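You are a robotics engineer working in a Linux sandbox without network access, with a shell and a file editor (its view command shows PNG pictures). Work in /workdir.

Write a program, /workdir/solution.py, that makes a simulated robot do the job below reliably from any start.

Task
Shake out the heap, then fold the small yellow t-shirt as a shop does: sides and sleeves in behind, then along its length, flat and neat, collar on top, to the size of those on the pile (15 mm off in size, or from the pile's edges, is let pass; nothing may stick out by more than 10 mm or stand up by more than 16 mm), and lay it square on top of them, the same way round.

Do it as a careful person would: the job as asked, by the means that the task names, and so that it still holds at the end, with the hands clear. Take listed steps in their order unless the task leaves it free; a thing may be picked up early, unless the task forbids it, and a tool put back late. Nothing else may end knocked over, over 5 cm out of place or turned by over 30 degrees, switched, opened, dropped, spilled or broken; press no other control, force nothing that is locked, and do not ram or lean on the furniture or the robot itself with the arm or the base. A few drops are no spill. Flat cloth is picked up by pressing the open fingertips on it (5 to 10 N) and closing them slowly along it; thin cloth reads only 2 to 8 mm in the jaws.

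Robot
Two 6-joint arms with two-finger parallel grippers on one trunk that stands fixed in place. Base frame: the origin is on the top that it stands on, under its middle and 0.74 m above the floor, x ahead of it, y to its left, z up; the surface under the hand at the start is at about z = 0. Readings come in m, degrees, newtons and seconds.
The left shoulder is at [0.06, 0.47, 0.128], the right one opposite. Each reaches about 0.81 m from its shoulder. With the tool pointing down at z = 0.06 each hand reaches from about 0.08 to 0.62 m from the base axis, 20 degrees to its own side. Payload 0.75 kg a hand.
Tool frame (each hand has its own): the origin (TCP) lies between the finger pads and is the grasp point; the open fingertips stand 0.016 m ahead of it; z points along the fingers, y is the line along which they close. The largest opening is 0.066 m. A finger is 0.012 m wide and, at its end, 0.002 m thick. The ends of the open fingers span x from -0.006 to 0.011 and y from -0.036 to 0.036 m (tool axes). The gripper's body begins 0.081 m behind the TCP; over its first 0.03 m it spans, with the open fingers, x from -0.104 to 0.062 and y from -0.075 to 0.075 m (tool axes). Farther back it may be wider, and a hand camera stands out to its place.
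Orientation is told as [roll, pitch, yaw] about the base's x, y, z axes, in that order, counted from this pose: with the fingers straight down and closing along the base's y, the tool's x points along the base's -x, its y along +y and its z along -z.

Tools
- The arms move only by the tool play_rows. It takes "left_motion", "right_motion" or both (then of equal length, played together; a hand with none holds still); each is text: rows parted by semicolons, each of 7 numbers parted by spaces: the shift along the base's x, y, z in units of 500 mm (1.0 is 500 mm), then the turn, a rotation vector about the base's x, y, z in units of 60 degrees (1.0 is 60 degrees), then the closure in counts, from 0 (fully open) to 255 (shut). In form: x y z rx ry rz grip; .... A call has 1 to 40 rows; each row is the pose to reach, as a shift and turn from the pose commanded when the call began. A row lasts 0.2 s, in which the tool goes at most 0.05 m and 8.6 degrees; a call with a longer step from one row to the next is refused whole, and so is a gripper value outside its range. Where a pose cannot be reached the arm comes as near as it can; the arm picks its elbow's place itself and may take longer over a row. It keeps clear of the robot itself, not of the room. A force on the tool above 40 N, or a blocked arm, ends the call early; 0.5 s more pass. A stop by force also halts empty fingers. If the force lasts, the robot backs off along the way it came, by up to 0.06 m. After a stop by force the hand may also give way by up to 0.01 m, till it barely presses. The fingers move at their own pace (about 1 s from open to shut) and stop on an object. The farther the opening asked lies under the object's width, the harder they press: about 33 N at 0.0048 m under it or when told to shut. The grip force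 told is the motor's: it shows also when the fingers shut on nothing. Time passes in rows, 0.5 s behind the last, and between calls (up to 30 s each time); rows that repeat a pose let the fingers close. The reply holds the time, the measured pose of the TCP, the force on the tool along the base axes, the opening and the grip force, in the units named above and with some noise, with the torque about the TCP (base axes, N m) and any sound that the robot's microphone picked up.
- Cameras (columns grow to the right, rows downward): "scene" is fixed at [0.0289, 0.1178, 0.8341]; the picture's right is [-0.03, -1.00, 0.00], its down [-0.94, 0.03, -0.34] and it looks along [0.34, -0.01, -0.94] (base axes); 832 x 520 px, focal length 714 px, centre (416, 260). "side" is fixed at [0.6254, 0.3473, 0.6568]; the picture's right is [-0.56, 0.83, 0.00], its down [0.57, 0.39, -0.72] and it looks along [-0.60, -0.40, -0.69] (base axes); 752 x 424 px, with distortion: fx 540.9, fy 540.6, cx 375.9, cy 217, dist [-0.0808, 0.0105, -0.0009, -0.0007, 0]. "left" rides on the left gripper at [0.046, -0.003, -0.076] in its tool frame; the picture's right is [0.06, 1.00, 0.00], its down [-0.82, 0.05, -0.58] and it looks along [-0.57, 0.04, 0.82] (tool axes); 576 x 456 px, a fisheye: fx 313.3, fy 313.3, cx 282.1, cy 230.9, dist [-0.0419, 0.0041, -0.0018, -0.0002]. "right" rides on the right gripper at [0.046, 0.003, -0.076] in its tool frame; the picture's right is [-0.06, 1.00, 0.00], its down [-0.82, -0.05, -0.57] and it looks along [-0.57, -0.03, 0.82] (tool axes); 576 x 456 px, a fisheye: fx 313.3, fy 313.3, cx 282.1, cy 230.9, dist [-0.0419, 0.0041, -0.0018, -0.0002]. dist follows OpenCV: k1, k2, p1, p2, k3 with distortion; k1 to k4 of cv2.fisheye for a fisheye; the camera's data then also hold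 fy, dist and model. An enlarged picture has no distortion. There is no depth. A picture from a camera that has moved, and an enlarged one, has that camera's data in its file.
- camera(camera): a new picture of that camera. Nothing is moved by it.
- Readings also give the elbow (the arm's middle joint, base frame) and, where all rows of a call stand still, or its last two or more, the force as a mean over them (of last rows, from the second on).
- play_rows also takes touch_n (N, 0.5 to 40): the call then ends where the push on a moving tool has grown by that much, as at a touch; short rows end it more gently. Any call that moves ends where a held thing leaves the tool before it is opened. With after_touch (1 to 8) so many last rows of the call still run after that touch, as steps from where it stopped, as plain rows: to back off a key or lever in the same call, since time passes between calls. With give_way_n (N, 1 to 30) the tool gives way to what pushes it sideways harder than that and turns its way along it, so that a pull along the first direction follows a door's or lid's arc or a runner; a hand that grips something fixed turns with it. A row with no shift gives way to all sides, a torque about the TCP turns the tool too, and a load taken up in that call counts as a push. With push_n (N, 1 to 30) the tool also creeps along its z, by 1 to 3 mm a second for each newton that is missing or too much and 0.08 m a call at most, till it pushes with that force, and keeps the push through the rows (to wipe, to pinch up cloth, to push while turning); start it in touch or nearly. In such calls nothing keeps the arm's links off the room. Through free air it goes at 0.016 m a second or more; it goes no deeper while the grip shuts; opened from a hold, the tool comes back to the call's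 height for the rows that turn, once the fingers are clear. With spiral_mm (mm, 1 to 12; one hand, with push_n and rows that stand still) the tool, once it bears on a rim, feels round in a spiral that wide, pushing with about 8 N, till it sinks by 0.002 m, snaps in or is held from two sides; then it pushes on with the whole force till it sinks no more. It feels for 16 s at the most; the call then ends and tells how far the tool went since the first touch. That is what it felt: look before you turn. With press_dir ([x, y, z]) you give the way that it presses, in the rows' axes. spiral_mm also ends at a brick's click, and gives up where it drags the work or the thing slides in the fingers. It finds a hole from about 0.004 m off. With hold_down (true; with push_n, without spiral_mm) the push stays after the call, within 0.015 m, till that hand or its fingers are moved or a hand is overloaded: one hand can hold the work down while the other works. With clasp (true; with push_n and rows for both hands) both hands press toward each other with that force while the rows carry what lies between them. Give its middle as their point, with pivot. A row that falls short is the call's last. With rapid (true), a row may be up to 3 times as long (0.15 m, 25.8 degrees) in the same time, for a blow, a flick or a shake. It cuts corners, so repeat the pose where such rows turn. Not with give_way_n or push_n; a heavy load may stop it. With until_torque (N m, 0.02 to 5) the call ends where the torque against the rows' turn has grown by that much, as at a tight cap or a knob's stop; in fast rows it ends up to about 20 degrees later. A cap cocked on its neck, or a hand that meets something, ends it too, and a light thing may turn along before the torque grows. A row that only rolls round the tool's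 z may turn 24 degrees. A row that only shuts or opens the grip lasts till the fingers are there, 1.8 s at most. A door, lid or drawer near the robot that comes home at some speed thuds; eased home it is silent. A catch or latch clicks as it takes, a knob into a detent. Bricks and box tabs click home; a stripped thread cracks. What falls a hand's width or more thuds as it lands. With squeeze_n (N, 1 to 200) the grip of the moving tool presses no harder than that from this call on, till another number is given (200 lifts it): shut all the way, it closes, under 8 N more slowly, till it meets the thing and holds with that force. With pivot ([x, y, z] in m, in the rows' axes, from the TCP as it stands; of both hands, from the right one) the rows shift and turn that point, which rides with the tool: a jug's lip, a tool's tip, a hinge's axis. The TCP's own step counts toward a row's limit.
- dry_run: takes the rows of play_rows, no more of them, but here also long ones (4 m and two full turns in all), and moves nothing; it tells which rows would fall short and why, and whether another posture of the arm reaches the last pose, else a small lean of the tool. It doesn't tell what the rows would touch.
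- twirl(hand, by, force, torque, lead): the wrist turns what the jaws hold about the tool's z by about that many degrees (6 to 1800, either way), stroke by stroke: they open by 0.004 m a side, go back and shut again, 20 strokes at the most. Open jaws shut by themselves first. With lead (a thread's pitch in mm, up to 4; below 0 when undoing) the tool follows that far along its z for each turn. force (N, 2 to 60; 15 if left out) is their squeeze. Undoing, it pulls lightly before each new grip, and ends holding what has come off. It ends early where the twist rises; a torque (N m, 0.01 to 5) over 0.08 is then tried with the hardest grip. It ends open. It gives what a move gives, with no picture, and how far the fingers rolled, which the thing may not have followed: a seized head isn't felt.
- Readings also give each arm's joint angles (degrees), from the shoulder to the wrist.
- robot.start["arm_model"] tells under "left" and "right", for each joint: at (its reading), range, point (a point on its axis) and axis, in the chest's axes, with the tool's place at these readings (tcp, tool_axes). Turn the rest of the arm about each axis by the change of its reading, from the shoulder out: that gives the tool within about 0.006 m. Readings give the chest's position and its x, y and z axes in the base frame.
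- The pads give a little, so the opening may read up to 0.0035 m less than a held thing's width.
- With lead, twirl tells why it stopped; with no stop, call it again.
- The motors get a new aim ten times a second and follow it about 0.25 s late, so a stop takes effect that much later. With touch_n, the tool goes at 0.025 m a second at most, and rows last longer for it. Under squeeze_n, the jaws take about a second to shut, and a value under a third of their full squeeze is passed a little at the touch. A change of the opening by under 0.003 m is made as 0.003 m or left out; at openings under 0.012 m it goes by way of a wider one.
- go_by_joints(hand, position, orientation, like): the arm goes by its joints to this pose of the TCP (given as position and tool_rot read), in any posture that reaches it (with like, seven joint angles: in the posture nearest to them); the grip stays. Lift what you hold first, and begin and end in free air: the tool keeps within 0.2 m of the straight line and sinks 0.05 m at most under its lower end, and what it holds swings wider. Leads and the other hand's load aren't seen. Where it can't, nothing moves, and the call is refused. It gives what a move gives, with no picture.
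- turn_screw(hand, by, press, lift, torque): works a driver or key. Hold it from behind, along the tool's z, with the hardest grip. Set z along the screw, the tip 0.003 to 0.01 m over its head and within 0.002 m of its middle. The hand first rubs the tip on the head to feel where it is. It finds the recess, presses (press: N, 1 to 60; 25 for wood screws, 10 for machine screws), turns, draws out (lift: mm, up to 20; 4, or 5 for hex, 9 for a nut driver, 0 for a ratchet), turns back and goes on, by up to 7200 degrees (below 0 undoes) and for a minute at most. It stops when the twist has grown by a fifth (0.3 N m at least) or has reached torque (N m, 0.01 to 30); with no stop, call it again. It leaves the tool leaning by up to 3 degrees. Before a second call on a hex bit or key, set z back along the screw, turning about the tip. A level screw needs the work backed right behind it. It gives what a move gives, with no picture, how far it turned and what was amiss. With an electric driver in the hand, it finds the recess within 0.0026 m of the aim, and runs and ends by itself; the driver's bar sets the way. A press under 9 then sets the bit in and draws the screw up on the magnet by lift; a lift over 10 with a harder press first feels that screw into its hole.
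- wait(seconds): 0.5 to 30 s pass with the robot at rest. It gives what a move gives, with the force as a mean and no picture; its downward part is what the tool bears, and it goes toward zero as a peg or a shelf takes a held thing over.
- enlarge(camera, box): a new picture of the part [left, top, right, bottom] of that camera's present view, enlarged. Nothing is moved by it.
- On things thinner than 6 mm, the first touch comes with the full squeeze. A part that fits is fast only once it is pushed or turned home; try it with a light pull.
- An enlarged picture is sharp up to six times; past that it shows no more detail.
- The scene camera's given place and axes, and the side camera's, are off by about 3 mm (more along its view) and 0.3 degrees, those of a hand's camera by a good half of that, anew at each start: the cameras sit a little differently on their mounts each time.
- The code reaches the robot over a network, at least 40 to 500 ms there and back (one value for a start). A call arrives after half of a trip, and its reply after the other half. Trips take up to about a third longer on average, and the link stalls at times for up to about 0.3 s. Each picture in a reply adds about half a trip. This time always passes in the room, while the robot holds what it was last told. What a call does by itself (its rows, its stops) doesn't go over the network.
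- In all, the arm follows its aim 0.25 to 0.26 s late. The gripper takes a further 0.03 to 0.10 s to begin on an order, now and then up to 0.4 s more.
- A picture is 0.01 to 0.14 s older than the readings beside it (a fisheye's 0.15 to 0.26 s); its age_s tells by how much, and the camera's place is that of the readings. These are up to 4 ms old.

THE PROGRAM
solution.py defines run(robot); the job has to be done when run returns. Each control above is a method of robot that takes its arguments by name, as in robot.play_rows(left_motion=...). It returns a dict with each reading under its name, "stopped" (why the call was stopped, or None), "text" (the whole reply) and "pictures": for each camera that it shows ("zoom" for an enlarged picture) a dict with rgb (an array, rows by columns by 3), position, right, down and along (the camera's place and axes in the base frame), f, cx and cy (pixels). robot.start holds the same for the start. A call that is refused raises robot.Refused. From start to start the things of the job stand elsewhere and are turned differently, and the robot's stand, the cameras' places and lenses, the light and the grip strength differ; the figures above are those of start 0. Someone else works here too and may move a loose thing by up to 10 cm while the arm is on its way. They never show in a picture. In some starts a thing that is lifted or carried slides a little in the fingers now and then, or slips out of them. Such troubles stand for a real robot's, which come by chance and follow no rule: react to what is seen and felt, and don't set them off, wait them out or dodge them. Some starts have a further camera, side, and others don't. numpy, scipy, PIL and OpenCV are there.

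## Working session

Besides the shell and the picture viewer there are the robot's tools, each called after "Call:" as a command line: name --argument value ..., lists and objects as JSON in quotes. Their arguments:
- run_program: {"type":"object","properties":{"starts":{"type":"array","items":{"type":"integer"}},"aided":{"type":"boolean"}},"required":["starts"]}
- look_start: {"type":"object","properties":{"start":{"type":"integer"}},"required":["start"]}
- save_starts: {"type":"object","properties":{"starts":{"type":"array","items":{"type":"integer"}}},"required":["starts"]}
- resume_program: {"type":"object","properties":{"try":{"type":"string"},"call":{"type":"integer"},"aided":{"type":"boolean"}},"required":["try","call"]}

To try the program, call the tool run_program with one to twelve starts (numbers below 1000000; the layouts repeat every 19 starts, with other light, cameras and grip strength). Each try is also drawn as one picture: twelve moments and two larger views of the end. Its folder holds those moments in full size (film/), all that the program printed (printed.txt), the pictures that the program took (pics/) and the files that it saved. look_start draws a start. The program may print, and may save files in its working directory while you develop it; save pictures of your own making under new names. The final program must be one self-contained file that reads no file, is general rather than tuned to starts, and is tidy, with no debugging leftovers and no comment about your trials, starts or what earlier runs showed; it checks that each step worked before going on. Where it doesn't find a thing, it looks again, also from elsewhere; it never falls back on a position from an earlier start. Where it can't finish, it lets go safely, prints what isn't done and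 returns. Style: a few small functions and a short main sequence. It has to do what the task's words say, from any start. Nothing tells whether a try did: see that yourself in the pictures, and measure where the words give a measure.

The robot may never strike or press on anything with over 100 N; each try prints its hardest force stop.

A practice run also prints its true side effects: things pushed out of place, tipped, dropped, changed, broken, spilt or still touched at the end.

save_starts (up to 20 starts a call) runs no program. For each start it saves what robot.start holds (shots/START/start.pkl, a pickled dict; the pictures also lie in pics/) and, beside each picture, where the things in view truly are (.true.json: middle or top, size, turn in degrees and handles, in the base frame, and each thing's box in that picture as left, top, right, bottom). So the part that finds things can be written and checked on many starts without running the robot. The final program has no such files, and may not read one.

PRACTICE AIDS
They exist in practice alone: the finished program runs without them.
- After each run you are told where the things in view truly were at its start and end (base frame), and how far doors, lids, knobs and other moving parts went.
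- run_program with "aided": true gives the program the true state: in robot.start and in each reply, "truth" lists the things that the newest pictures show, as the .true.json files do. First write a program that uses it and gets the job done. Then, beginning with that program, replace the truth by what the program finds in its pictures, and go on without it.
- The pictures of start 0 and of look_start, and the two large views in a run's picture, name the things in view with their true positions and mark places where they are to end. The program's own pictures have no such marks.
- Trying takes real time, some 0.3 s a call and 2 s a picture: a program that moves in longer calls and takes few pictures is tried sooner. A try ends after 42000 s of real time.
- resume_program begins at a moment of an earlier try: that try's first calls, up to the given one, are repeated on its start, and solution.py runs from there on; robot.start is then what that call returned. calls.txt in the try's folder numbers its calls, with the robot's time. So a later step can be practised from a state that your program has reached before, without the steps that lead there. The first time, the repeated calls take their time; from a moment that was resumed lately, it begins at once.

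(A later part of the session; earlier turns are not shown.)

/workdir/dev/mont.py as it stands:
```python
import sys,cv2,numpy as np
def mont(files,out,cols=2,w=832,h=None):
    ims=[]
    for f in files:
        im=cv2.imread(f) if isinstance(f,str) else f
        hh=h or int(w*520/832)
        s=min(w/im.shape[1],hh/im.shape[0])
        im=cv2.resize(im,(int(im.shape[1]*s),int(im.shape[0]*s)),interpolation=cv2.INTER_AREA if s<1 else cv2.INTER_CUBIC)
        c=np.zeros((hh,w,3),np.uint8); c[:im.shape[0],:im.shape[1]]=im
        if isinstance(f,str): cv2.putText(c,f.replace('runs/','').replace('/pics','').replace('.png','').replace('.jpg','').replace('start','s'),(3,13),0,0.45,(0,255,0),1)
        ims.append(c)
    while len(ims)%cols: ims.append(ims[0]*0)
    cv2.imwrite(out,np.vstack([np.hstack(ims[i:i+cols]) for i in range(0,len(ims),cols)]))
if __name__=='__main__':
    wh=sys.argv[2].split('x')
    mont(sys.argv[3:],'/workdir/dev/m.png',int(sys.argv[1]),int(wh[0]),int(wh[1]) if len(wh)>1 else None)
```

Call:
run_program --starts '[10108,10109,10110,10111,10112,10113,10114,10115,10116,10117,10118,10119]'

```text
start 10108: the program ran to its end; ended at 2371 s after 973 calls; force stops 0; side effects: none; picture: runs/040_start10108/film.png
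truly, at the start (base frame, m): small yellow t-shirt middle [0.334, 0.095, 0.023], its own corners (two of the hem, then the upper outer ends) [[0.269, 0.032, 0.002], [0.36, 0.019, 0.014], [0.426, 0.051, 0.01], [0.25, 0.163, 0.001]], the middle of its top edge [0.441, 0.124, 0.013], 24% lying open; lens fluid bottle middle [0.345, -0.217, 0.037], turned -90.0 degrees; white dropper nozzle middle [0.275, -0.217, 0.014], turned 90.0 degrees; blue dropper cap middle [0.21, -0.217, 0.01], turned 90.0 degrees; folded green t-shirt middle [0.339, 0.412, 0.03], turned -125.0 degrees; folded orange t-shirt middle [0.34, 0.416, 0.01], turned -128.0 degrees; green tray middle [0.515, -0.31, 0.011], turned -90.0 degrees; red cloth middle [0.301, -0.399, 0.017], its own corners [[0.217, -0.335, 0.01], [0.269, -0.381, 0.001], [0.283, -0.527, 0.001], [0.404, -0.385, 0.001]], 29% lying open
truly, at the end (base frame, m): small yellow t-shirt middle [0.343, 0.42, 0.052], its own corners (two of the hem, then the upper outer ends) [[0.447, 0.404, 0.05], [0.417, 0.352, 0.055], [0.399, 0.45, 0.05], [0.366, 0.356, 0.056]], the middle of its top edge [0.416, 0.362, 0.055], 26% lying open; folded green t-shirt middle [0.349, 0.415, 0.03], turned -116.0 degrees; blue dropper cap middle [0.21, -0.217, 0.01], turned 90.0 degrees; folded orange t-shirt middle [0.348, 0.415, 0.01], turned -118.0 degrees; white dropper nozzle middle [0.275, -0.217, 0.014], turned 90.0 degrees; red cloth middle [0.301, -0.399, 0.017], its own corners [[0.217, -0.335, 0.01], [0.269, -0.381, 0.001], [0.283, -0.527, 0.001], [0.404, -0.385, 0.001]], 29% lying open; lens fluid bottle middle [0.345, -0.217, 0.037], turned -90.0 degrees; green tray middle [0.515, -0.31, 0.011], turned -90.0 degrees
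Sides folded in to 150 mm, the collar -7 mm from the middle.
Folded to 213 x 200 mm, up to 28 mm off the edges of the pile.
Beginning again: the folded shirt does not match the pile.
Sides folded in to 154 mm, the collar -7 mm from the middle.
Folded to 214 x 193 mm, up to 11 mm off the edges of the pile.
Beginning again: the folded shirt does not match the pile.
Sides folded in to 138 mm, the collar +1 mm from the middle.
Folded to 203 x 173 mm, up to 9 mm off the edges of the pile.
Beginning again: the folded shirt does not match the pile.
Sides folded in to 130 mm, the collar -3 mm from the middle.
Beginning again: the sides are not folded in evenly.
Sides folded in to 142 mm, the collar +4 mm from the middle.
Folded to 213 x 190 mm, up to 8 mm off the edges of the pile.
Beginning again: the folded shirt does not lie smooth.
Sides folded in to 146 mm, the collar -4 mm from the middle.
Folded to 205 x 178 mm, up to 6 mm off the edges of the pile.
Done: folding the shirt neatly onto the pile.
Done: leaving the pile in its place.
Done: clearing the hands.

start 10109: the program ran to its end; ended at 333 s after 150 calls; force stops 0; side effects: none; picture: runs/040_start10109/film.png
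truly, at the start (base frame, m): small yellow t-shirt middle [0.339, 0.095, 0.025], its own corners (two of the hem, then the upper outer ends) [[0.325, 0.123, 0.001], [0.249, 0.149, 0.002], [0.296, 0.164, 0.005], [0.379, 0.049, 0.008]], the middle of its top edge [0.332, 0.203, 0.002], 25% lying open; lens fluid bottle middle [0.345, -0.217, 0.037], turned -90.0 degrees; white dropper nozzle middle [0.275, -0.217, 0.014], turned 90.0 degrees; blue dropper cap middle [0.21, -0.217, 0.01], turned 90.0 degrees; folded green t-shirt middle [0.355, 0.475, 0.03], turned -114.0 degrees; folded orange t-shirt middle [0.358, 0.477, 0.01], turned -116.0 degrees; red cloth middle [0.301, -0.399, 0.017], its own corners [[0.217, -0.335, 0.01], [0.269, -0.381, 0.001], [0.283, -0.527, 0.001], [0.403, -0.385, 0.001]], 29% lying open; green tray middle [0.515, -0.31, 0.011], turned -90.0 degrees
truly, at the end (base frame, m): small yellow t-shirt middle [0.346, 0.501, 0.053], its own corners (two of the hem, then the upper outer ends) [[0.465, 0.556, 0.047], [0.425, 0.471, 0.05], [0.392, 0.473, 0.057], [0.37, 0.472, 0.07]], the middle of its top edge [0.428, 0.461, 0.067], 27% lying open; folded green t-shirt middle [0.355, 0.501, 0.03], turned -114.0 degrees; folded orange t-shirt middle [0.355, 0.497, 0.01], turned -114.0 degrees; blue dropper cap middle [0.21, -0.217, 0.01], turned 90.0 degrees; white dropper nozzle middle [0.275, -0.217, 0.014], turned 90.0 degrees; red cloth middle [0.301, -0.399, 0.017], its own corners [[0.217, -0.335, 0.01], [0.269, -0.381, 0.001], [0.283, -0.527, 0.001], [0.403, -0.385, 0.001]], 29% lying open; lens fluid bottle middle [0.345, -0.217, 0.037], turned -90.0 degrees; green tray middle [0.515, -0.31, 0.011], turned -90.0 degrees; nylon glide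 ring middle [0.12, -0.645, 0.006], turned 90.0 degrees
Sides folded in to 155 mm, the collar -4 mm from the middle.
Folded to 207 x 183 mm, up to 9 mm off the edges of the pile.
Done: folding the shirt neatly onto the pile.
Done: leaving the pile in its place.
Done: clearing the hands.

start 10110: the program ran to its end; ended at 2841 s after 1243 calls; force stops 0; side effects: none; picture: runs/040_start10110/film.png
truly, at the start (base frame, m): small yellow t-shirt middle [0.345, 0.106, 0.023], its own corners (two of the hem, then the upper outer ends) [[0.421, 0.055, 0.002], [0.414, 0.147, 0.014], [0.37, 0.206, 0.01], [0.296, 0.01, 0.001]], the middle of its top edge [0.294, 0.205, 0.013], 24% lying open; lens fluid bottle middle [0.345, -0.217, 0.037], turned -90.0 degrees; white dropper nozzle middle [0.275, -0.217, 0.014], turned 90.0 degrees; blue dropper cap middle [0.21, -0.217, 0.01], turned 90.0 degrees; folded green t-shirt middle [0.373, 0.451, 0.03], turned -103.0 degrees; green tray middle [0.515, -0.31, 0.011], turned -90.0 degrees; folded orange t-shirt middle [0.377, 0.454, 0.01], turned -105.0 degrees; red cloth middle [0.301, -0.399, 0.017], its own corners [[0.217, -0.335, 0.01], [0.269, -0.381, 0.001], [0.283, -0.527, 0.001], [0.403, -0.385, 0.001]], 29% lying open
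truly, at the end (base frame, m): small yellow t-shirt middle [0.35, 0.453, 0.051], its own corners (two of the hem, then the upper outer ends) [[0.438, 0.538, 0.046], [0.409, 0.35, 0.033], [0.405, 0.43, 0.057], [0.396, 0.417, 0.055]], the middle of its top edge [0.456, 0.456, 0.043], 31% lying open; folded green t-shirt middle [0.355, 0.457, 0.03], turned -91.0 degrees; folded orange t-shirt middle [0.358, 0.458, 0.01], turned -94.0 degrees; blue dropper cap middle [0.21, -0.217, 0.01], turned 90.0 degrees; white dropper nozzle middle [0.275, -0.217, 0.014], turned 90.0 degrees; red cloth middle [0.301, -0.399, 0.017], its own corners [[0.217, -0.335, 0.01], [0.269, -0.381, 0.001], [0.283, -0.527, 0.001], [0.403, -0.385, 0.001]], 29% lying open; lens fluid bottle middle [0.345, -0.217, 0.037], turned -90.0 degrees; green tray middle [0.515, -0.31, 0.011], turned -90.0 degrees
Taking a new hold: stopped in row 4 (left hand): the held thing left the tool; the commanded pose is now the measured one.
Sides folded in to 144 mm, the collar +13 mm from the middle.
Folded to 213 x 203 mm, up to 20 mm off the edges of the pile.
Beginning again: the folded shirt does not match the pile.
Sides folded in to 148 mm, the collar +3 mm from the middle.
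Folded to 209 x 192 mm, up to 7 mm off the edges of the pile.
Beginning again: the folded shirt does not match the pile.
Sides folded in to 156 mm, the collar -1 mm from the middle.
Folded to 207 x 199 mm, up to 14 mm off the edges of the pile.
Beginning again: the folded shirt does not match the pile.
Sides folded in to 150 mm, the collar +1 mm from the middle.
Folded to 213 x 218 mm, up to 20 mm off the edges of the pile.
Beginning again: the folded shirt does not match the pile.
Sides folded in to 157 mm, the collar +1 mm from the middle.
Folded to 230 x 199 mm, up to 21 mm off the edges of the pile.
Beginning again: the collar end does not lie neatly over the hem.
Sides folded in to 155 mm, the collar -9 mm from the middle.
Folded to 207 x 217 mm, up to 26 mm off the edges of the pile.
Beginning again: the folded shirt does not match the pile.
Sides folded in to 149 mm, the collar +1 mm from the middle.
Folded to 208 x 187 mm, up to 7 mm off the edges of the pile.
Beginning again: the collar end does not lie neatly over the hem.
Sides folded in to 159 mm, the collar +18 mm from the middle.
Folded to 217 x 217 mm, up to 23 mm off the edges of the pile.
Not done: folding the shirt neatly onto the pile (the collar end does not lie neatly over the hem).
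Done: leaving the pile in its place.
Done: clearing the hands.

start 10111: the program ran to its end; ended at 1574 s after 683 calls; force stops 0; side effects: none; picture: runs/040_start10111/film.png
truly, at the start (base frame, m): small yellow t-shirt middle [0.335, 0.115, 0.023], its own corners (two of the hem, then the upper outer ends) [[0.392, 0.186, 0.002], [0.3, 0.188, 0.015], [0.238, 0.148, 0.01], [0.426, 0.058, 0.001]], the middle of its top edge [0.231, 0.073, 0.013], 24% lying open; lens fluid bottle middle [0.345, -0.217, 0.037], turned -90.0 degrees; white dropper nozzle middle [0.275, -0.217, 0.014], turned 90.0 degrees; blue dropper cap middle [0.21, -0.217, 0.01], turned 90.0 degrees; folded green t-shirt middle [0.324, 0.409, 0.03], turned -105.0 degrees; folded orange t-shirt middle [0.328, 0.412, 0.01], turned -108.0 degrees; red cloth middle [0.301, -0.399, 0.017], its own corners [[0.217, -0.335, 0.01], [0.269, -0.381, 0.001], [0.283, -0.527, 0.001], [0.404, -0.385, 0.001]], 29% lying open; green tray middle [0.515, -0.31, 0.011], turned -90.0 degrees
truly, at the end (base frame, m): small yellow t-shirt middle [0.323, 0.422, 0.052], its own corners (two of the hem, then the upper outer ends) [[0.414, 0.453, 0.045], [0.404, 0.385, 0.047], [0.397, 0.451, 0.052], [0.37, 0.383, 0.055]], the middle of its top edge [0.417, 0.406, 0.042], 28% lying open; folded green t-shirt middle [0.327, 0.42, 0.03], turned -98.0 degrees; folded orange t-shirt middle [0.331, 0.421, 0.01], turned -99.0 degrees; blue dropper cap middle [0.21, -0.217, 0.01], turned 90.0 degrees; white dropper nozzle middle [0.275, -0.217, 0.014], turned 90.0 degrees; red cloth middle [0.301, -0.399, 0.017], its own corners [[0.217, -0.335, 0.01], [0.269, -0.381, 0.001], [0.283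, -0.527, 0.001], [0.404, -0.385, 0.001]], 29% lying open; lens fluid bottle middle [0.345, -0.217, 0.037], turned -90.0 degrees; green tray middle [0.515, -0.31, 0.011], turned -90.0 degrees
Sides folded in to 148 mm, the collar -5 mm from the middle.
Folded to 202 x 186 mm, up to 8 mm off the edges of the pile.
Beginning again: the folded shirt does not lie smooth.
Sides folded in to 147 mm, the collar -2 mm from the middle.
Folded to 213 x 192 mm, up to 11 mm off the edges of the pile.
Beginning again: the folded shirt does not match the pile.
Sides folded in to 152 mm, the collar +2 mm from the middle.
Folded to 205 x 198 mm, up to 20 mm off the edges of the pile.
Beginning again: the folded shirt does not match the pile.
Sides folded in to 144 mm, the collar -6 mm from the middle.
Folded to 211 x 189 mm, up to 6 mm off the edges of the pile.
Done: folding the shirt neatly onto the pile.
Done: leaving the pile in its place.
Done: clearing the hands.

start 10112: the program ran to its end; ended at 1083 s after 442 calls; force stops 0; side effects: none; picture: runs/040_start10112/film.png
truly, at the start (base frame, m): small yellow t-shirt middle [0.331, 0.096, 0.023], its own corners (two of the hem, then the upper outer ends) [[0.251, 0.052, 0.002], [0.336, 0.016, 0.015], [0.409, 0.028, 0.01], [0.268, 0.183, 0.001]], the middle of its top edge [0.443, 0.095, 0.013], 24% lying open; folded green t-shirt middle [0.398, 0.424, 0.03], turned -64.0 degrees; folded orange t-shirt middle [0.399, 0.433, 0.01], turned -67.0 degrees; lens fluid bottle middle [0.345, -0.217, 0.037], turned -90.0 degrees; white dropper nozzle middle [0.275, -0.217, 0.014], turned 90.0 degrees; blue dropper cap middle [0.21, -0.217, 0.01], turned 90.0 degrees; green tray middle [0.515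, -0.31, 0.011], turned -90.0 degrees; red cloth middle [0.301, -0.399, 0.017], its own corners [[0.217, -0.335, 0.01], [0.269, -0.381, 0.001], [0.283, -0.527, 0.001], [0.404, -0.385, 0.001]], 29% lying open
truly, at the end (base frame, m): small yellow t-shirt middle [0.388, 0.431, 0.052], its own corners (two of the hem, then the upper outer ends) [[0.464, 0.513, 0.055], [0.492, 0.443, 0.043], [0.41, 0.497, 0.057], [0.44, 0.446, 0.052]], the middle of its top edge [0.484, 0.442, 0.052], 27% lying open; folded green t-shirt middle [0.39, 0.431, 0.03], turned -72.0 degrees; blue dropper cap middle [0.21, -0.217, 0.01], turned 90.0 degrees; white dropper nozzle middle [0.275, -0.217, 0.014], turned 90.0 degrees; folded orange t-shirt middle [0.39, 0.437, 0.01], turned -74.0 degrees; red cloth middle [0.301, -0.399, 0.017], its own corners [[0.217, -0.335, 0.01], [0.269, -0.381, 0.001], [0.283, -0.527, 0.001], [0.404, -0.385, 0.001]], 29% lying open; lens fluid bottle middle [0.345, -0.217, 0.037], turned -90.0 degrees; green tray middle [0.515, -0.31, 0.011], turned -90.0 degrees
Sides folded in to 142 mm, the collar -1 mm from the middle.
Folded to 206 x 170 mm, up to 8 mm off the edges of the pile.
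Beginning again: the folded shirt does not match the pile.
Sides folded in to 131 mm, the collar +3 mm from the middle.
Beginning again: the sides are not folded in evenly.
Sides folded in to 146 mm, the collar -7 mm from the middle.
Folded to 203 x 192 mm, up to 8 mm off the edges of the pile.
Done: folding the shirt neatly onto the pile.
Done: leaving the pile in its place.
Done: clearing the hands.

start 10113: the program ran to its end; ended at 1579 s after 675 calls; force stops 0; side effects: none; picture: runs/040_start10113/film.png
truly, at the start (base frame, m): small yellow t-shirt middle [0.337, 0.094, 0.025], its own corners (two of the hem, then the upper outer ends) [[0.328, 0.124, 0.001], [0.258, 0.164, 0.002], [0.307, 0.17, 0.005], [0.368, 0.042, 0.008]], the middle of its top edge [0.35, 0.201, 0.002], 25% lying open; lens fluid bottle middle [0.345, -0.217, 0.037], turned -90.0 degrees; white dropper nozzle middle [0.275, -0.217, 0.014], turned 90.0 degrees; blue dropper cap middle [0.21, -0.217, 0.01], turned 90.0 degrees; folded green t-shirt middle [0.328, 0.386, 0.03], turned -65.0 degrees; folded orange t-shirt middle [0.33, 0.396, 0.01], turned -68.0 degrees; green tray middle [0.515, -0.31, 0.011], turned -90.0 degrees; red cloth middle [0.301, -0.399, 0.017], its own corners [[0.217, -0.335, 0.01], [0.269, -0.381, 0.001], [0.283, -0.527, 0.001], [0.403, -0.385, 0.001]], 29% lying open
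truly, at the end (base frame, m): small yellow t-shirt middle [0.309, 0.383, 0.053], its own corners (two of the hem, then the upper outer ends) [[0.39, 0.437, 0.046], [0.391, 0.386, 0.051], [0.358, 0.354, 0.067], [0.346, 0.373, 0.065]], the middle of its top edge [0.394, 0.422, 0.046], 27% lying open; folded green t-shirt middle [0.317, 0.385, 0.03], turned -69.0 degrees; blue dropper cap middle [0.21, -0.217, 0.01], turned 90.0 degrees; folded orange t-shirt middle [0.317, 0.393, 0.01], turned -71.0 degrees; white dropper nozzle middle [0.275, -0.217, 0.014], turned 90.0 degrees; red cloth middle [0.301, -0.399, 0.017], its own corners [[0.217, -0.335, 0.01], [0.269, -0.381, 0.001], [0.283, -0.527, 0.001], [0.403, -0.385, 0.001]], 29% lying open; lens fluid bottle middle [0.345, -0.217, 0.037], turned -90.0 degrees; green tray middle [0.515, -0.31, 0.011], turned -90.0 degrees
Sides folded in to 140 mm, the collar -15 mm from the middle.
Folded to 219 x 198 mm, up to 12 mm off the edges of the pile.
Beginning again: the folded shirt does not match the pile.
Sides folded in to 149 mm, the collar -2 mm from the middle.
Folded to 210 x 184 mm, up to 8 mm off the edges of the pile.
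Beginning again: the folded shirt does not match the pile.
Sides folded in to 162 mm, the collar +18 mm from the middle.
Beginning again: the sides are not folded in evenly.
Sides folded in to 152 mm, the collar -3 mm from the middle.
Folded to 206 x 182 mm, up to 9 mm off the edges of the pile.
Done: folding the shirt neatly onto the pile.
Done: leaving the pile in its place.
Done: clearing the hands.

start 10114: the program ran to its end; ended at 869 s after 381 calls; force stops 0; side effects: none; picture: runs/040_start10114/film.png
truly, at the start (base frame, m): small yellow t-shirt middle [0.329, 0.113, 0.023], its own corners (two of the hem, then the upper outer ends) [[0.326, 0.204, 0.002], [0.255, 0.145, 0.014], [0.233, 0.074, 0.01], [0.435, 0.128, 0.001]], the middle of its top edge [0.277, 0.014, 0.013], 24% lying open; lens fluid bottle middle [0.345, -0.217, 0.037], turned -90.0 degrees; white dropper nozzle middle [0.275, -0.217, 0.014], turned 90.0 degrees; blue dropper cap middle [0.21, -0.217, 0.01], turned 90.0 degrees; folded green t-shirt middle [0.3, 0.453, 0.03], turned -103.0 degrees; folded orange t-shirt middle [0.305, 0.457, 0.01], turned -105.0 degrees; green tray middle [0.515, -0.31, 0.011], turned -90.0 degrees; red cloth middle [0.301, -0.399, 0.017], its own corners [[0.217, -0.335, 0.01], [0.269, -0.381, 0.001], [0.283, -0.527, 0.001], [0.403, -0.385, 0.001]], 29% lying open
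truly, at the end (base frame, m): small yellow t-shirt middle [0.301, 0.447, 0.053], its own corners (two of the hem, then the upper outer ends) [[0.392, 0.431, 0.05], [0.361, 0.362, 0.048], [0.367, 0.475, 0.052], [0.319, 0.398, 0.056]], the middle of its top edge [0.395, 0.424, 0.05], 26% lying open; folded green t-shirt middle [0.315, 0.443, 0.03], turned -109.0 degrees; folded orange t-shirt middle [0.317, 0.442, 0.01], turned -111.0 degrees; blue dropper cap middle [0.21, -0.217, 0.01], turned 90.0 degrees; white dropper nozzle middle [0.275, -0.217, 0.014], turned 90.0 degrees; red cloth middle [0.301, -0.399, 0.017], its own corners [[0.217, -0.335, 0.01], [0.269, -0.381, 0.001], [0.283, -0.527, 0.001], [0.403, -0.385, 0.001]], 29% lying open; lens fluid bottle middle [0.345, -0.217, 0.037], turned -90.0 degrees; green tray middle [0.515, -0.31, 0.011], turned -90.0 degrees
Sides folded in to 144 mm, the collar +13 mm from the middle.
Folded to 205 x 193 mm, up to 12 mm off the edges of the pile.
Beginning again: the folded shirt does not match the pile.
Sides folded in to 139 mm, the collar +10 mm from the middle.
Folded to 212 x 173 mm, up to 10 mm off the edges of the pile.
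Done: folding the shirt neatly onto the pile.
Done: leaving the pile in its place.
Done: clearing the hands.

start 10115: the program ran to its end; ended at 2996 s after 1285 calls; force stops 0; side effects: none; picture: runs/040_start10115/film.png
truly, at the start (base frame, m): small yellow t-shirt middle [0.338, 0.096, 0.023], its own corners (two of the hem, then the upper outer ends) [[0.302, 0.011, 0.002], [0.391, 0.035, 0.015], [0.441, 0.09, 0.01], [0.234, 0.125, 0.001]], the middle of its top edge [0.426, 0.164, 0.013], 24% lying open; lens fluid bottle middle [0.345, -0.217, 0.037], turned -90.0 degrees; white dropper nozzle middle [0.275, -0.217, 0.014], turned 90.0 degrees; blue dropper cap middle [0.21, -0.217, 0.01], turned 90.0 degrees; folded green t-shirt middle [0.416, 0.385, 0.03], turned -104.0 degrees; folded orange t-shirt middle [0.42, 0.389, 0.01], turned -106.0 degrees; green tray middle [0.515, -0.31, 0.011], turned -90.0 degrees; red cloth middle [0.301, -0.399, 0.017], its own corners [[0.217, -0.335, 0.01], [0.269, -0.381, 0.001], [0.283, -0.527, 0.001], [0.403, -0.385, 0.001]], 29% lying open
truly, at the end (base frame, m): small yellow t-shirt middle [0.417, 0.388, 0.053], its own corners (two of the hem, then the upper outer ends) [[0.527, 0.398, 0.051], [0.481, 0.33, 0.048], [0.462, 0.391, 0.053], [0.465, 0.347, 0.055]], the middle of its top edge [0.5, 0.342, 0.043], 27% lying open; blue dropper cap middle [0.21, -0.217, 0.01], turned 90.0 degrees; white dropper nozzle middle [0.275, -0.217, 0.014], turned 90.0 degrees; folded green t-shirt middle [0.423, 0.388, 0.03], turned -111.0 degrees; lens fluid bottle middle [0.345, -0.217, 0.037], turned -90.0 degrees; red cloth middle [0.301, -0.399, 0.017], its own corners [[0.217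, -0.335, 0.01], [0.269, -0.381, 0.001], [0.283, -0.527, 0.001], [0.403, -0.385, 0.001]], 29% lying open; folded orange t-shirt middle [0.422, 0.39, 0.01], turned -112.0 degrees; green tray middle [0.515, -0.31, 0.011], turned -90.0 degrees
Sides folded in to 148 mm, the collar +11 mm from the middle.
Folded to 209 x 187 mm, up to 12 mm off the edges of the pile.
Beginning again: the folded shirt does not match the pile.
Sides folded in to 140 mm, the collar +9 mm from the middle.
Folded to 213 x 179 mm, up to 13 mm off the edges of the pile.
Beginning again: the folded shirt does not match the pile.
Sides folded in to 149 mm, the collar -12 mm from the middle.
Folded to 206 x 189 mm, up to 9 mm off the edges of the pile.
Beginning again: the folded shirt does not lie smooth.
Sides folded in to 148 mm, the collar +2 mm from the middle.
Folded to 202 x 189 mm, up to 10 mm off the edges of the pile.
Beginning again: the collar end does not lie neatly over the hem.
Sides folded in to 157 mm, the collar +17 mm from the middle.
Folded to 209 x 199 mm, up to 14 mm off the edges of the pile.
Beginning again: the collar end does not lie neatly over the hem.
Sides folded in to 155 mm, the collar -3 mm from the middle.
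Folded to 206 x 200 mm, up to 22 mm off the edges of the pile.
Beginning again: the collar end does not lie neatly over the hem.
Sides folded in to 151 mm, the collar +5 mm from the middle.
Folded to 206 x 186 mm, up to 8 mm off the edges of the pile.
Done: folding the shirt neatly onto the pile.
Done: leaving the pile in its place.
Done: clearing the hands.

start 10116: the program ran to its end; ended at 2619 s after 1248 calls; force stops 0; side effects: none; picture: runs/040_start10116/film.png
truly, at the start (base frame, m): small yellow t-shirt middle [0.329, 0.115, 0.025], its own corners (two of the hem, then the upper outer ends) [[0.347, 0.089, 0.001], [0.426, 0.074, 0.002], [0.382, 0.052, 0.005], [0.283, 0.154, 0.008]], the middle of its top edge [0.352, 0.009, 0.002], 25% lying open; folded green t-shirt middle [0.417, 0.48, 0.03], turned -89.0 degrees; folded orange t-shirt middle [0.423, 0.485, 0.01], turned -92.0 degrees; lens fluid bottle middle [0.345, -0.217, 0.037], turned -90.0 degrees; white dropper nozzle middle [0.275, -0.217, 0.014], turned 90.0 degrees; blue dropper cap middle [0.21, -0.217, 0.01], turned 90.0 degrees; green tray middle [0.515, -0.31, 0.011], turned -90.0 degrees; red cloth middle [0.301, -0.399, 0.017], its own corners [[0.217, -0.335, 0.01], [0.269, -0.381, 0.001], [0.283, -0.527, 0.001], [0.404, -0.385, 0.001]], 29% lying open
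truly, at the end (base frame, m): small yellow t-shirt middle [0.415, 0.48, 0.053], its own corners (two of the hem, then the upper outer ends) [[0.492, 0.527, 0.048], [0.499, 0.457, 0.05], [0.483, 0.478, 0.05], [0.484, 0.475, 0.054]], the middle of its top edge [0.511, 0.463, 0.045], 26% lying open; blue dropper cap middle [0.21, -0.217, 0.01], turned 90.0 degrees; folded green t-shirt middle [0.42, 0.48, 0.03], turned -86.0 degrees; white dropper nozzle middle [0.275, -0.217, 0.014], turned 90.0 degrees; folded orange t-shirt middle [0.422, 0.485, 0.01], turned -87.0 degrees; lens fluid bottle middle [0.345, -0.217, 0.037], turned -90.0 degrees; red cloth middle [0.301, -0.399, 0.017], its own corners [[0.217, -0.335, 0.01], [0.269, -0.381, 0.001], [0.283, -0.527, 0.001], [0.404, -0.385, 0.001]], 29% lying open; green tray middle [0.515, -0.31, 0.011], turned -90.0 degrees
Sides folded in to 133 mm, the collar -1 mm from the middle.
Beginning again: the sides are not folded in evenly.
Sides folded in to 139 mm, the collar +12 mm from the middle.
Folded to 202 x 200 mm, up to 18 mm off the edges of the pile.
Beginning again: the folded shirt does not match the pile.
Sides folded in to 146 mm, the collar +2 mm from the middle.
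Folded to 204 x 180 mm, up to 4 mm off the edges of the pile.
Beginning again: the folded shirt does not lie smooth.
Sides folded in to 136 mm, the collar -2 mm from the middle.
Beginning again: the sides are not folded in evenly.
Sides folded in to 143 mm, the collar +14 mm from the middle.
Folded to 202 x 188 mm, up to 8 mm off the edges of the pile.
Beginning again: the folded shirt does not match the pile.
Sides folded in to 150 mm, the collar -3 mm from the middle.
Folded to 220 x 202 mm, up to 25 mm off the edges of the pile.
Beginning again: the folded shirt does not match the pile.
Sides folded in to 138 mm, the collar -13 mm from the middle.
Folded to 204 x 188 mm, up to 7 mm off the edges of the pile.
Beginning again: the folded shirt does not match the pile.
Sides folded in to 137 mm, the collar -7 mm from the middle.
Folded to 210 x 186 mm, up to 7 mm off the edges of the pile.
Done: folding the shirt neatly onto the pile.
Done: leaving the pile in its place.
Done: clearing the hands.

start 10117: the program ran to its end; ended at 1388 s after 620 calls; force stops 0; side effects: none; picture: runs/040_start10117/film.png
truly, at the start (base frame, m): small yellow t-shirt middle [0.341, 0.098, 0.023], its own corners (two of the hem, then the upper outer ends) [[0.347, 0.007, 0.002], [0.416, 0.067, 0.014], [0.436, 0.138, 0.01], [0.236, 0.079, 0.001]], the middle of its top edge [0.391, 0.198, 0.013], 24% lying open; lens fluid bottle middle [0.345, -0.217, 0.037], turned -90.0 degrees; white dropper nozzle middle [0.275, -0.217, 0.014], turned 90.0 degrees; folded green t-shirt middle [0.323, 0.438, 0.03], turned -79.0 degrees; blue dropper cap middle [0.21, -0.217, 0.01], turned 90.0 degrees; folded orange t-shirt middle [0.327, 0.448, 0.01],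 turned -81.0 degrees; red cloth middle [0.301, -0.399, 0.017], its own corners [[0.217, -0.335, 0.01], [0.269, -0.381, 0.001], [0.283, -0.527, 0.001], [0.404, -0.385, 0.001]], 29% lying open; green tray middle [0.515, -0.31, 0.011], turned -90.0 degrees
truly, at the end (base frame, m): small yellow t-shirt middle [0.299, 0.441, 0.052], its own corners (two of the hem, then the upper outer ends) [[0.385, 0.461, 0.055], [0.389, 0.412, 0.05], [0.354, 0.484, 0.05], [0.352, 0.39, 0.059]], the middle of its top edge [0.393, 0.453, 0.052], 26% lying open; folded green t-shirt middle [0.302, 0.441, 0.03], turned -86.0 degrees; folded orange t-shirt middle [0.307, 0.445, 0.01], turned -89.0 degrees; blue dropper cap middle [0.21, -0.217, 0.01], turned 90.0 degrees; white dropper nozzle middle [0.275, -0.217, 0.014], turned 90.0 degrees; red cloth middle [0.301, -0.399, 0.017], its own corners [[0.217, -0.335, 0.01], [0.269, -0.381, 0.001], [0.283, -0.527, 0.001], [0.404, -0.385, 0.001]], 29% lying open; lens fluid bottle middle [0.345, -0.217, 0.037], turned -90.0 degrees; green tray middle [0.515, -0.31, 0.011], turned -90.0 degrees
Sides folded in to 142 mm, the collar -13 mm from the middle.
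Folded to 210 x 199 mm, up to 11 mm off the edges of the pile.
Beginning again: the collar end does not lie neatly over the hem.
Sides folded in to 147 mm, the collar +6 mm from the middle.
Folded to 210 x 191 mm, up to 7 mm off the edges of the pile.
Beginning again: the folded shirt does not match the pile.
Sides folded in to 152 mm, the collar -1 mm from the middle.
Folded to 207 x 218 mm, up to 27 mm off the edges of the pile.
Beginning again: the folded shirt does not match the pile.
Sides folded in to 148 mm, the collar +4 mm from the middle.
Folded to 208 x 183 mm, up to 6 mm off the edges of the pile.
Done: folding the shirt neatly onto the pile.
Done: leaving the pile in its place.
Done: clearing the hands.

start 10118: the program ran to its end; ended at 471 s after 212 calls; force stops 0; side effects: none; picture: runs/040_start10118/film.png
truly, at the start (base frame, m): small yellow t-shirt middle [0.345, 0.106, 0.023], its own corners (two of the hem, then the upper outer ends) [[0.421, 0.056, 0.002], [0.414, 0.148, 0.015], [0.369, 0.206, 0.01], [0.296, 0.01, 0.001]], the middle of its top edge [0.294, 0.205, 0.013], 24% lying open; folded green t-shirt middle [0.396, 0.43, 0.03], turned -60.0 degrees; folded orange t-shirt middle [0.397, 0.437, 0.01], turned -62.0 degrees; lens fluid bottle middle [0.345, -0.217, 0.037], turned -90.0 degrees; white dropper nozzle middle [0.275, -0.217, 0.014], turned 90.0 degrees; blue dropper cap middle [0.21, -0.217, 0.01], turned 90.0 degrees; green tray middle [0.515, -0.31, 0.011], turned -90.0 degrees; red cloth middle [0.301, -0.399, 0.017], its own corners [[0.217, -0.335, 0.01], [0.269, -0.381, 0.001], [0.283, -0.527, 0.001], [0.404, -0.385, 0.001]], 29% lying open
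truly, at the end (base frame, m): small yellow t-shirt middle [0.39, 0.423, 0.054], its own corners (two of the hem, then the upper outer ends) [[0.464, 0.478, 0.045], [0.45, 0.428, 0.045], [0.444, 0.431, 0.063], [0.444, 0.398, 0.066]], the middle of its top edge [0.475, 0.477, 0.054], 27% lying open; blue dropper cap middle [0.21, -0.217, 0.01], turned 90.0 degrees; folded green t-shirt middle [0.394, 0.421, 0.03], turned -67.0 degrees; white dropper nozzle middle [0.275, -0.217, 0.014], turned 90.0 degrees; folded orange t-shirt middle [0.394, 0.43, 0.01], turned -69.0 degrees; red cloth middle [0.301, -0.399, 0.017], its own corners [[0.217, -0.335, 0.01], [0.269, -0.381, 0.001], [0.283, -0.527, 0.001], [0.404, -0.385, 0.001]], 29% lying open; lens fluid bottle middle [0.345, -0.217, 0.037], turned -90.0 degrees; green tray middle [0.515, -0.31, 0.011], turned -90.0 degrees; nylon glide ring middle [0.12, -0.645, 0.006], turned 90.0 degrees
Sides folded in to 160 mm, the collar -5 mm from the middle.
Beginning again: the sides are not folded in evenly.
Sides folded in to 151 mm, the collar +5 mm from the middle.
Folded to 211 x 177 mm, up to 8 mm off the edges of the pile.
Done: folding the shirt neatly onto the pile.
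Done: leaving the pile in its place.
Done: clearing the hands.

start 10119: the program ran to its end; ended at 2121 s after 918 calls; force stops 0; side effects: none; picture: runs/040_start10119/film.png
truly, at the start (base frame, m): small yellow t-shirt middle [0.342, 0.114, 0.025], its own corners (two of the hem, then the upper outer ends) [[0.325, 0.087, 0.001], [0.343, 0.009, 0.002], [0.305, 0.041, 0.005], [0.359, 0.172, 0.008]], the middle of its top edge [0.253, 0.052, 0.002], 25% lying open; lens fluid bottle middle [0.345, -0.217, 0.037], turned -90.0 degrees; white dropper nozzle middle [0.275, -0.217, 0.014], turned 90.0 degrees; blue dropper cap middle [0.21, -0.217, 0.01], turned 90.0 degrees; folded green t-shirt middle [0.332, 0.452, 0.03], turned -101.0 degrees; folded orange t-shirt middle [0.336, 0.455, 0.01], turned -104.0 degrees; green tray middle [0.515, -0.31, 0.011], turned -90.0 degrees; red cloth middle [0.301, -0.399, 0.017], its own corners [[0.217, -0.335, 0.01], [0.269, -0.381, 0.001], [0.283, -0.527, 0.001], [0.403, -0.385, 0.001]], 29% lying open
truly, at the end (base frame, m): small yellow t-shirt middle [0.327, 0.464, 0.053], its own corners (two of the hem, then the upper outer ends) [[0.422, 0.478, 0.049], [0.405, 0.443, 0.05], [0.381, 0.508, 0.052], [0.372, 0.428, 0.059]], the middle of its top edge [0.42, 0.44, 0.042], 27% lying open; folded green t-shirt middle [0.331, 0.462, 0.03], turned -102.0 degrees; folded orange t-shirt middle [0.333, 0.461, 0.01], turned -103.0 degrees; blue dropper cap middle [0.21, -0.217, 0.01], turned 90.0 degrees; white dropper nozzle middle [0.275, -0.217, 0.014], turned 90.0 degrees; red cloth middle [0.301, -0.399, 0.017], its own corners [[0.217, -0.335, 0.01], [0.269, -0.381, 0.001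], [0.283, -0.527, 0.001], [0.403, -0.385, 0.001]], 29% lying open; lens fluid bottle middle [0.345, -0.217, 0.037], turned -90.0 degrees; green tray middle [0.515, -0.31, 0.011], turned -90.0 degrees
Sides folded in to 144 mm, the collar -9 mm from the middle.
Folded to 206 x 174 mm, up to 7 mm off the edges of the pile.
Beginning again: the collar end does not lie neatly over the hem.
Sides folded in to 142 mm, the collar +7 mm from the middle.
Folded to 205 x 171 mm, up to 11 mm off the edges of the pile.
Beginning again: the folded shirt does not match the pile.
Sides folded in to 149 mm, the collar -3 mm from the middle.
Folded to 201 x 197 mm, up to 11 mm off the edges of the pile.
Beginning again: the folded shirt does not match the pile.
Sides folded in to 146 mm, the collar -3 mm from the middle.
Folded to 203 x 192 mm, up to 14 mm off the edges of the pile.
Beginning again: the collar end does not lie neatly over the hem.
Sides folded in to 146 mm, the collar +4 mm from the middle.
Folded to 206 x 195 mm, up to 11 mm off the edges of the pile.
Beginning again: the folded shirt does not match the pile.
Sides folded in to 145 mm, the collar -3 mm from the middle.
Folded to 206 x 174 mm, up to 6 mm off the edges of the pile.
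Done: folding the shirt neatly onto the pile.
Done: leaving the pile in its place.
Done: clearing the hands.
```

```bash
cd /workdir; python3 dev/q60.py 040; ls; cat dev/q61.py; cat dev/q60.py
```

```text
10108 206_scene.png [213. 200.] [18. 15.] 23.2  213 x 200 mm, up to 28 mm off the edges of the pile. match
10108 360_scene.png [214. 193.] [11.  4.] 24.8  214 x 193 mm, up to 11 mm off the edges of the pile. match
10108 541_scene.png [203. 173.] [10. 14.] 7.8  203 x 173 mm, up to 9 mm off the edges of the pile. match
10108 815_scene.png [213. 190.] [10.  9.] 27.1  213 x 190 mm, up to 8 mm off the edges of the pile. smooth
10108 991_scene.png [205. 178.] [12.  5.] 10.0  205 x 178 mm, up to 6 mm off the edges of the pile. OK
10109 159_scene.png [207. 183.] [8. 4.] 7.0  207 x 183 mm, up to 9 mm off the edges of the pile. OK
10110 199_scene.png [213. 203.] [12. 18.] 78.0  213 x 203 mm, up to 20 mm off the edges of the pile. match
10110 354_scene.png [209. 192.] [11. 12.] 7.5  209 x 192 mm, up to 7 mm off the edges of the pile. match
10110 494_scene.png [207. 199.] [ 9. 11.] 9.1  207 x 199 mm, up to 14 mm off the edges of the pile. match
10110 637_scene.png [213. 218.] [11. 16.] 22.4  213 x 218 mm, up to 20 mm off the edges of the pile. match
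10110 780_scene.png [230. 199.] [5. 8.] 12.2  230 x 199 mm, up to 21 mm off the edges of the pile. collar
10110 923_scene.png [207. 217.] [14. 11.] 13.6  207 x 217 mm, up to 26 mm off the edges of the pile. match
10110 1066_scene.png [208. 187.] [11. 10.] 6.5  208 x 187 mm, up to 7 mm off the edges of the pile. collar
10110 1240_scene.png [217. 218.] [15. 15.] 22.0  217 x 217 mm, up to 23 mm off the edges of the pile. collar
10111 143_scene.png [202. 186.] [11.  9.] 10.6  202 x 186 mm, up to 8 mm off the edges of the pile. smooth
10111 358_scene.png [213. 192.] [12. 13.] 8.5  213 x 192 mm, up to 11 mm off the edges of the pile. match
10111 555_scene.png [205. 198.] [10. 14.] 8.1  205 x 198 mm, up to 20 mm off the edges of the pile. match
10111 705_scene.png [211. 189.] [9. 9.] 7.9  211 x 189 mm, up to 6 mm off the edges of the pile. OK
10112 169_scene.png [206. 170.] [8. 8.] 6.1  206 x 170 mm, up to 8 mm off the edges of the pile. match
10112 457_scene.png [203. 192.] [10. 10.] 7.2  203 x 192 mm, up to 8 mm off the edges of the pile. OK
10113 200_scene.png [219. 198.] [11.  9.] 50.5  219 x 198 mm, up to 12 mm off the edges of the pile. match
10113 357_scene.png [210. 184.] [12.  7.] 8.4  210 x 184 mm, up to 8 mm off the edges of the pile. match
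10113 690_scene.png [206. 182.] [11.  7.] 7.4  206 x 182 mm, up to 9 mm off the edges of the pile. OK
10114 189_scene.png [205. 193.] [11.  9.] 6.6  205 x 193 mm, up to 12 mm off the edges of the pile. match
10114 390_scene.png [212. 173.] [7. 4.] 7.7  212 x 173 mm, up to 10 mm off the edges of the pile. OK
10115 205_scene.png [207. 181.] [10.  6.] -1  209 x 187 mm, up to 12 mm off the edges of the pile. match
10115 377_scene.png [204. 176.] [9. 3.] -1  213 x 179 mm, up to 13 mm off the edges of the pile. match
10115 579_scene.png [204. 180.] [10.  3.] -1  206 x 189 mm, up to 9 mm off the edges of the pile. smooth
10115 749_scene.png [202. 178.] [12.  5.] -1  202 x 189 mm, up to 10 mm off the edges of the pile. collar
10115 909_scene.png [208. 193.] [8. 5.] -1  209 x 199 mm, up to 14 mm off the edges of the pile. collar
10115 1069_scene.png [207. 184.] [10.  0.] -1  206 x 200 mm, up to 22 mm off the edges of the pile. collar
10115 1282_scene.png [205. 179.] [9. 6.] -1  206 x 186 mm, up to 8 mm off the edges of the pile. OK
10116 275_scene.png [201. 186.] [11. 14.] -1  202 x 200 mm, up to 18 mm off the edges of the pile. match
10116 458_scene.png [204. 175.] [ 7. 11.] -1  204 x 180 mm, up to 4 mm off the edges of the pile. smooth
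10116 757_scene.png [202. 182.] [10.  9.] -1  202 x 188 mm, up to 8 mm off the edges of the pile. match
10116 911_scene.png [215. 187.] [10.  4.] -1  220 x 202 mm, up to 25 mm off the edges of the pile. match
10116 1073_scene.png [203. 178.] [ 8. 14.] -1  204 x 188 mm, up to 7 mm off the edges of the pile. match
10116 1258_scene.png [208. 182.] [9. 9.] -1  210 x 186 mm, up to 7 mm off the edges of the pile. OK
10117 141_scene.png [210. 199.] [17. 13.] 54.7  210 x 199 mm, up to 11 mm off the edges of the pile. collar
10117 323_scene.png [210. 191.] [15.  9.] 20.2  210 x 191 mm, up to 7 mm off the edges of the pile. match
10117 497_scene.png [207. 218.] [18. 15.] 5.9  207 x 218 mm, up to 27 mm off the edges of the pile. match
10117 640_scene.png [208. 183.] [10. 12.] 6.2  208 x 183 mm, up to 6 mm off the edges of the pile. OK
10118 224_scene.png [211. 177.] [5. 7.] 6.7  211 x 177 mm, up to 8 mm off the edges of the pile. OK
10119 149_scene.png [206. 174.] [6. 6.] 7.8  206 x 174 mm, up to 7 mm off the edges of the pile. collar
10119 302_scene.png [205. 171.] [3. 4.] 7.7  205 x 171 mm, up to 11 mm off the edges of the pile. match
10119 468_scene.png [202. 197.] [11. 16.] 7.3  201 x 197 mm, up to 11 mm off the edges of the pile. match
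10119 611_scene.png [203. 192.] [10. 12.] 42.8  203 x 192 mm, up to 14 mm off the edges of the pile. collar
10119 754_scene.png [206. 195.] [15. 12.] 7.7  206 x 195 mm, up to 11 mm off the edges of the pile. match
10119 939_scene.png [206. 174.] [5. 7.] 6.7  206 x 174 mm, up to 6 mm off the edges of the pile. OK
dev
pics
runs
shots
solution.py
start0
"""end views of a run"""
import sys,glob,cv2,numpy as np
from mont import mont
ims=[]
for d in sorted(glob.glob(f'runs/{sys.argv[1]}_start*')):
    im=cv2.imread(d+'/film.png'); h=im.shape[0]
    v=im[h*3//5:,:im.shape[1]//2][40:340,:400].copy(); v=cv2.resize(v,None,fx=1.2,fy=1.2,interpolation=cv2.INTER_CUBIC)
    cv2.putText(v,d[-5:],(5,25),0,.8,(0,255,0),2); ims.append(v)
mont(ims,'dev/m.png',4,480,360)
"""packets of unaided runs, from pictures only"""
import sys,glob,json,re,cv2,pickle,os,numpy as np
sys.path.insert(0,'/workdir'); sys.path.insert(0,'/workdir/dev')
import solution as S
from solution import placed,within,shifted
from mont import mont
def pic(f):
    c=json.load(open(f[:-4]+'.json')); c['rgb']=cv2.imread(f)[:,:,::-1].copy()
    for k in('position','right','down','along'): c[k]=np.array(c[k])
    return c
def shots(d):
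    """(call number, time, kind, file) for all pictures taken"""
    calls=[l.split() for l in open(d+'/calls.txt')]
    files=sorted((f for f in glob.glob(d+'/pics/*.png') if not os.path.basename(f).startswith('000')),key=lambda f:int(os.path.basename(f).split('_')[0]))
    k=0;out=[]
    for i,c in enumerate(calls):
        if len(c)>3 and c[3] in('camera','enlarge'):
            out.append((i,float(c[1]),c[3],files[k] if k<len(files) else None)); k+=1
    return calls,out
def packets(d):
    calls,sh=shots(d)
    for j,(i,t,kind,f) in enumerate(sh):
        if kind=='camera' and i>8 and [c[3] for c in calls[i-7:i]]==['go_by_joints']*2+['play_rows']*4+['go_by_joints'] and float(calls[i][1])-float(calls[i-6][1])>20:
            yield j,sh
def seen(f,first,z=0.052):
    plan=S.plan_view(pic(f),z); m=S.yellow(plan,S.plan_view(pic(first),z)); return S.Patch(S.largest(m,m))
if __name__=='__main__':
  ims=[]
  for d in sorted(glob.glob(f'runs/{sys.argv[1]}_start*')):
    P=[l for l in open(d+'/printed.txt').read().split('\n')]
    res=[(P[i],P[i+1]) for i,l in enumerate(P) if l.startswith('Folded')]
    for (j,sh),(a,b) in zip(packets(d),res):
        f=sh[j][3]; p=seen(f,sh[0][3]); fr,size=S.bounds(p,-15)
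        across=within(fr,p.outline)[:,1]
        flare=abs(np.median(S.edges(p,fr,np.linspace(-0.075,0.06,28)),axis=1)-(across.max(),across.min()))
        z=sh[j+2][3] if j+2<len(sh) and sh[j+2][2]=='enlarge' else None
        pl=S.pleat(pic(z),p,fr) if z else -1
        v='OK' if b.startswith('Done') else 'smooth' if 'smooth' in b else 'match' if 'match' in b else 'collar'
        print(d[-5:],os.path.basename(f),np.round(size*1000),np.round(flare*1000),round(pl,1),a[9:],v)
        plan=S.plan_view(pic(z or f),0.052,placed(fr,np.dstack(np.mgrid[0.125:-0.125:-0.0008,0.125:-0.125:-0.0008])))
        im=(plan[:,:,::-1]*(170/np.median(plan[100:200,100:200,0]))).clip(0,255).astype('u1').copy()
        cv2.putText(im,f'{d[-5:]} {v}',(70,200),0,.7,(255,0,0),2); cv2.putText(im,f'{size[0]*1000:.0f}x{size[1]*1000:.0f} f{flare.max()*1000:.0f} p{pl:.0f}',(60,230),0,.6,(255,0,0),2); ims.append(im)
  mont(ims,'dev/m.png',7,280,280)
```

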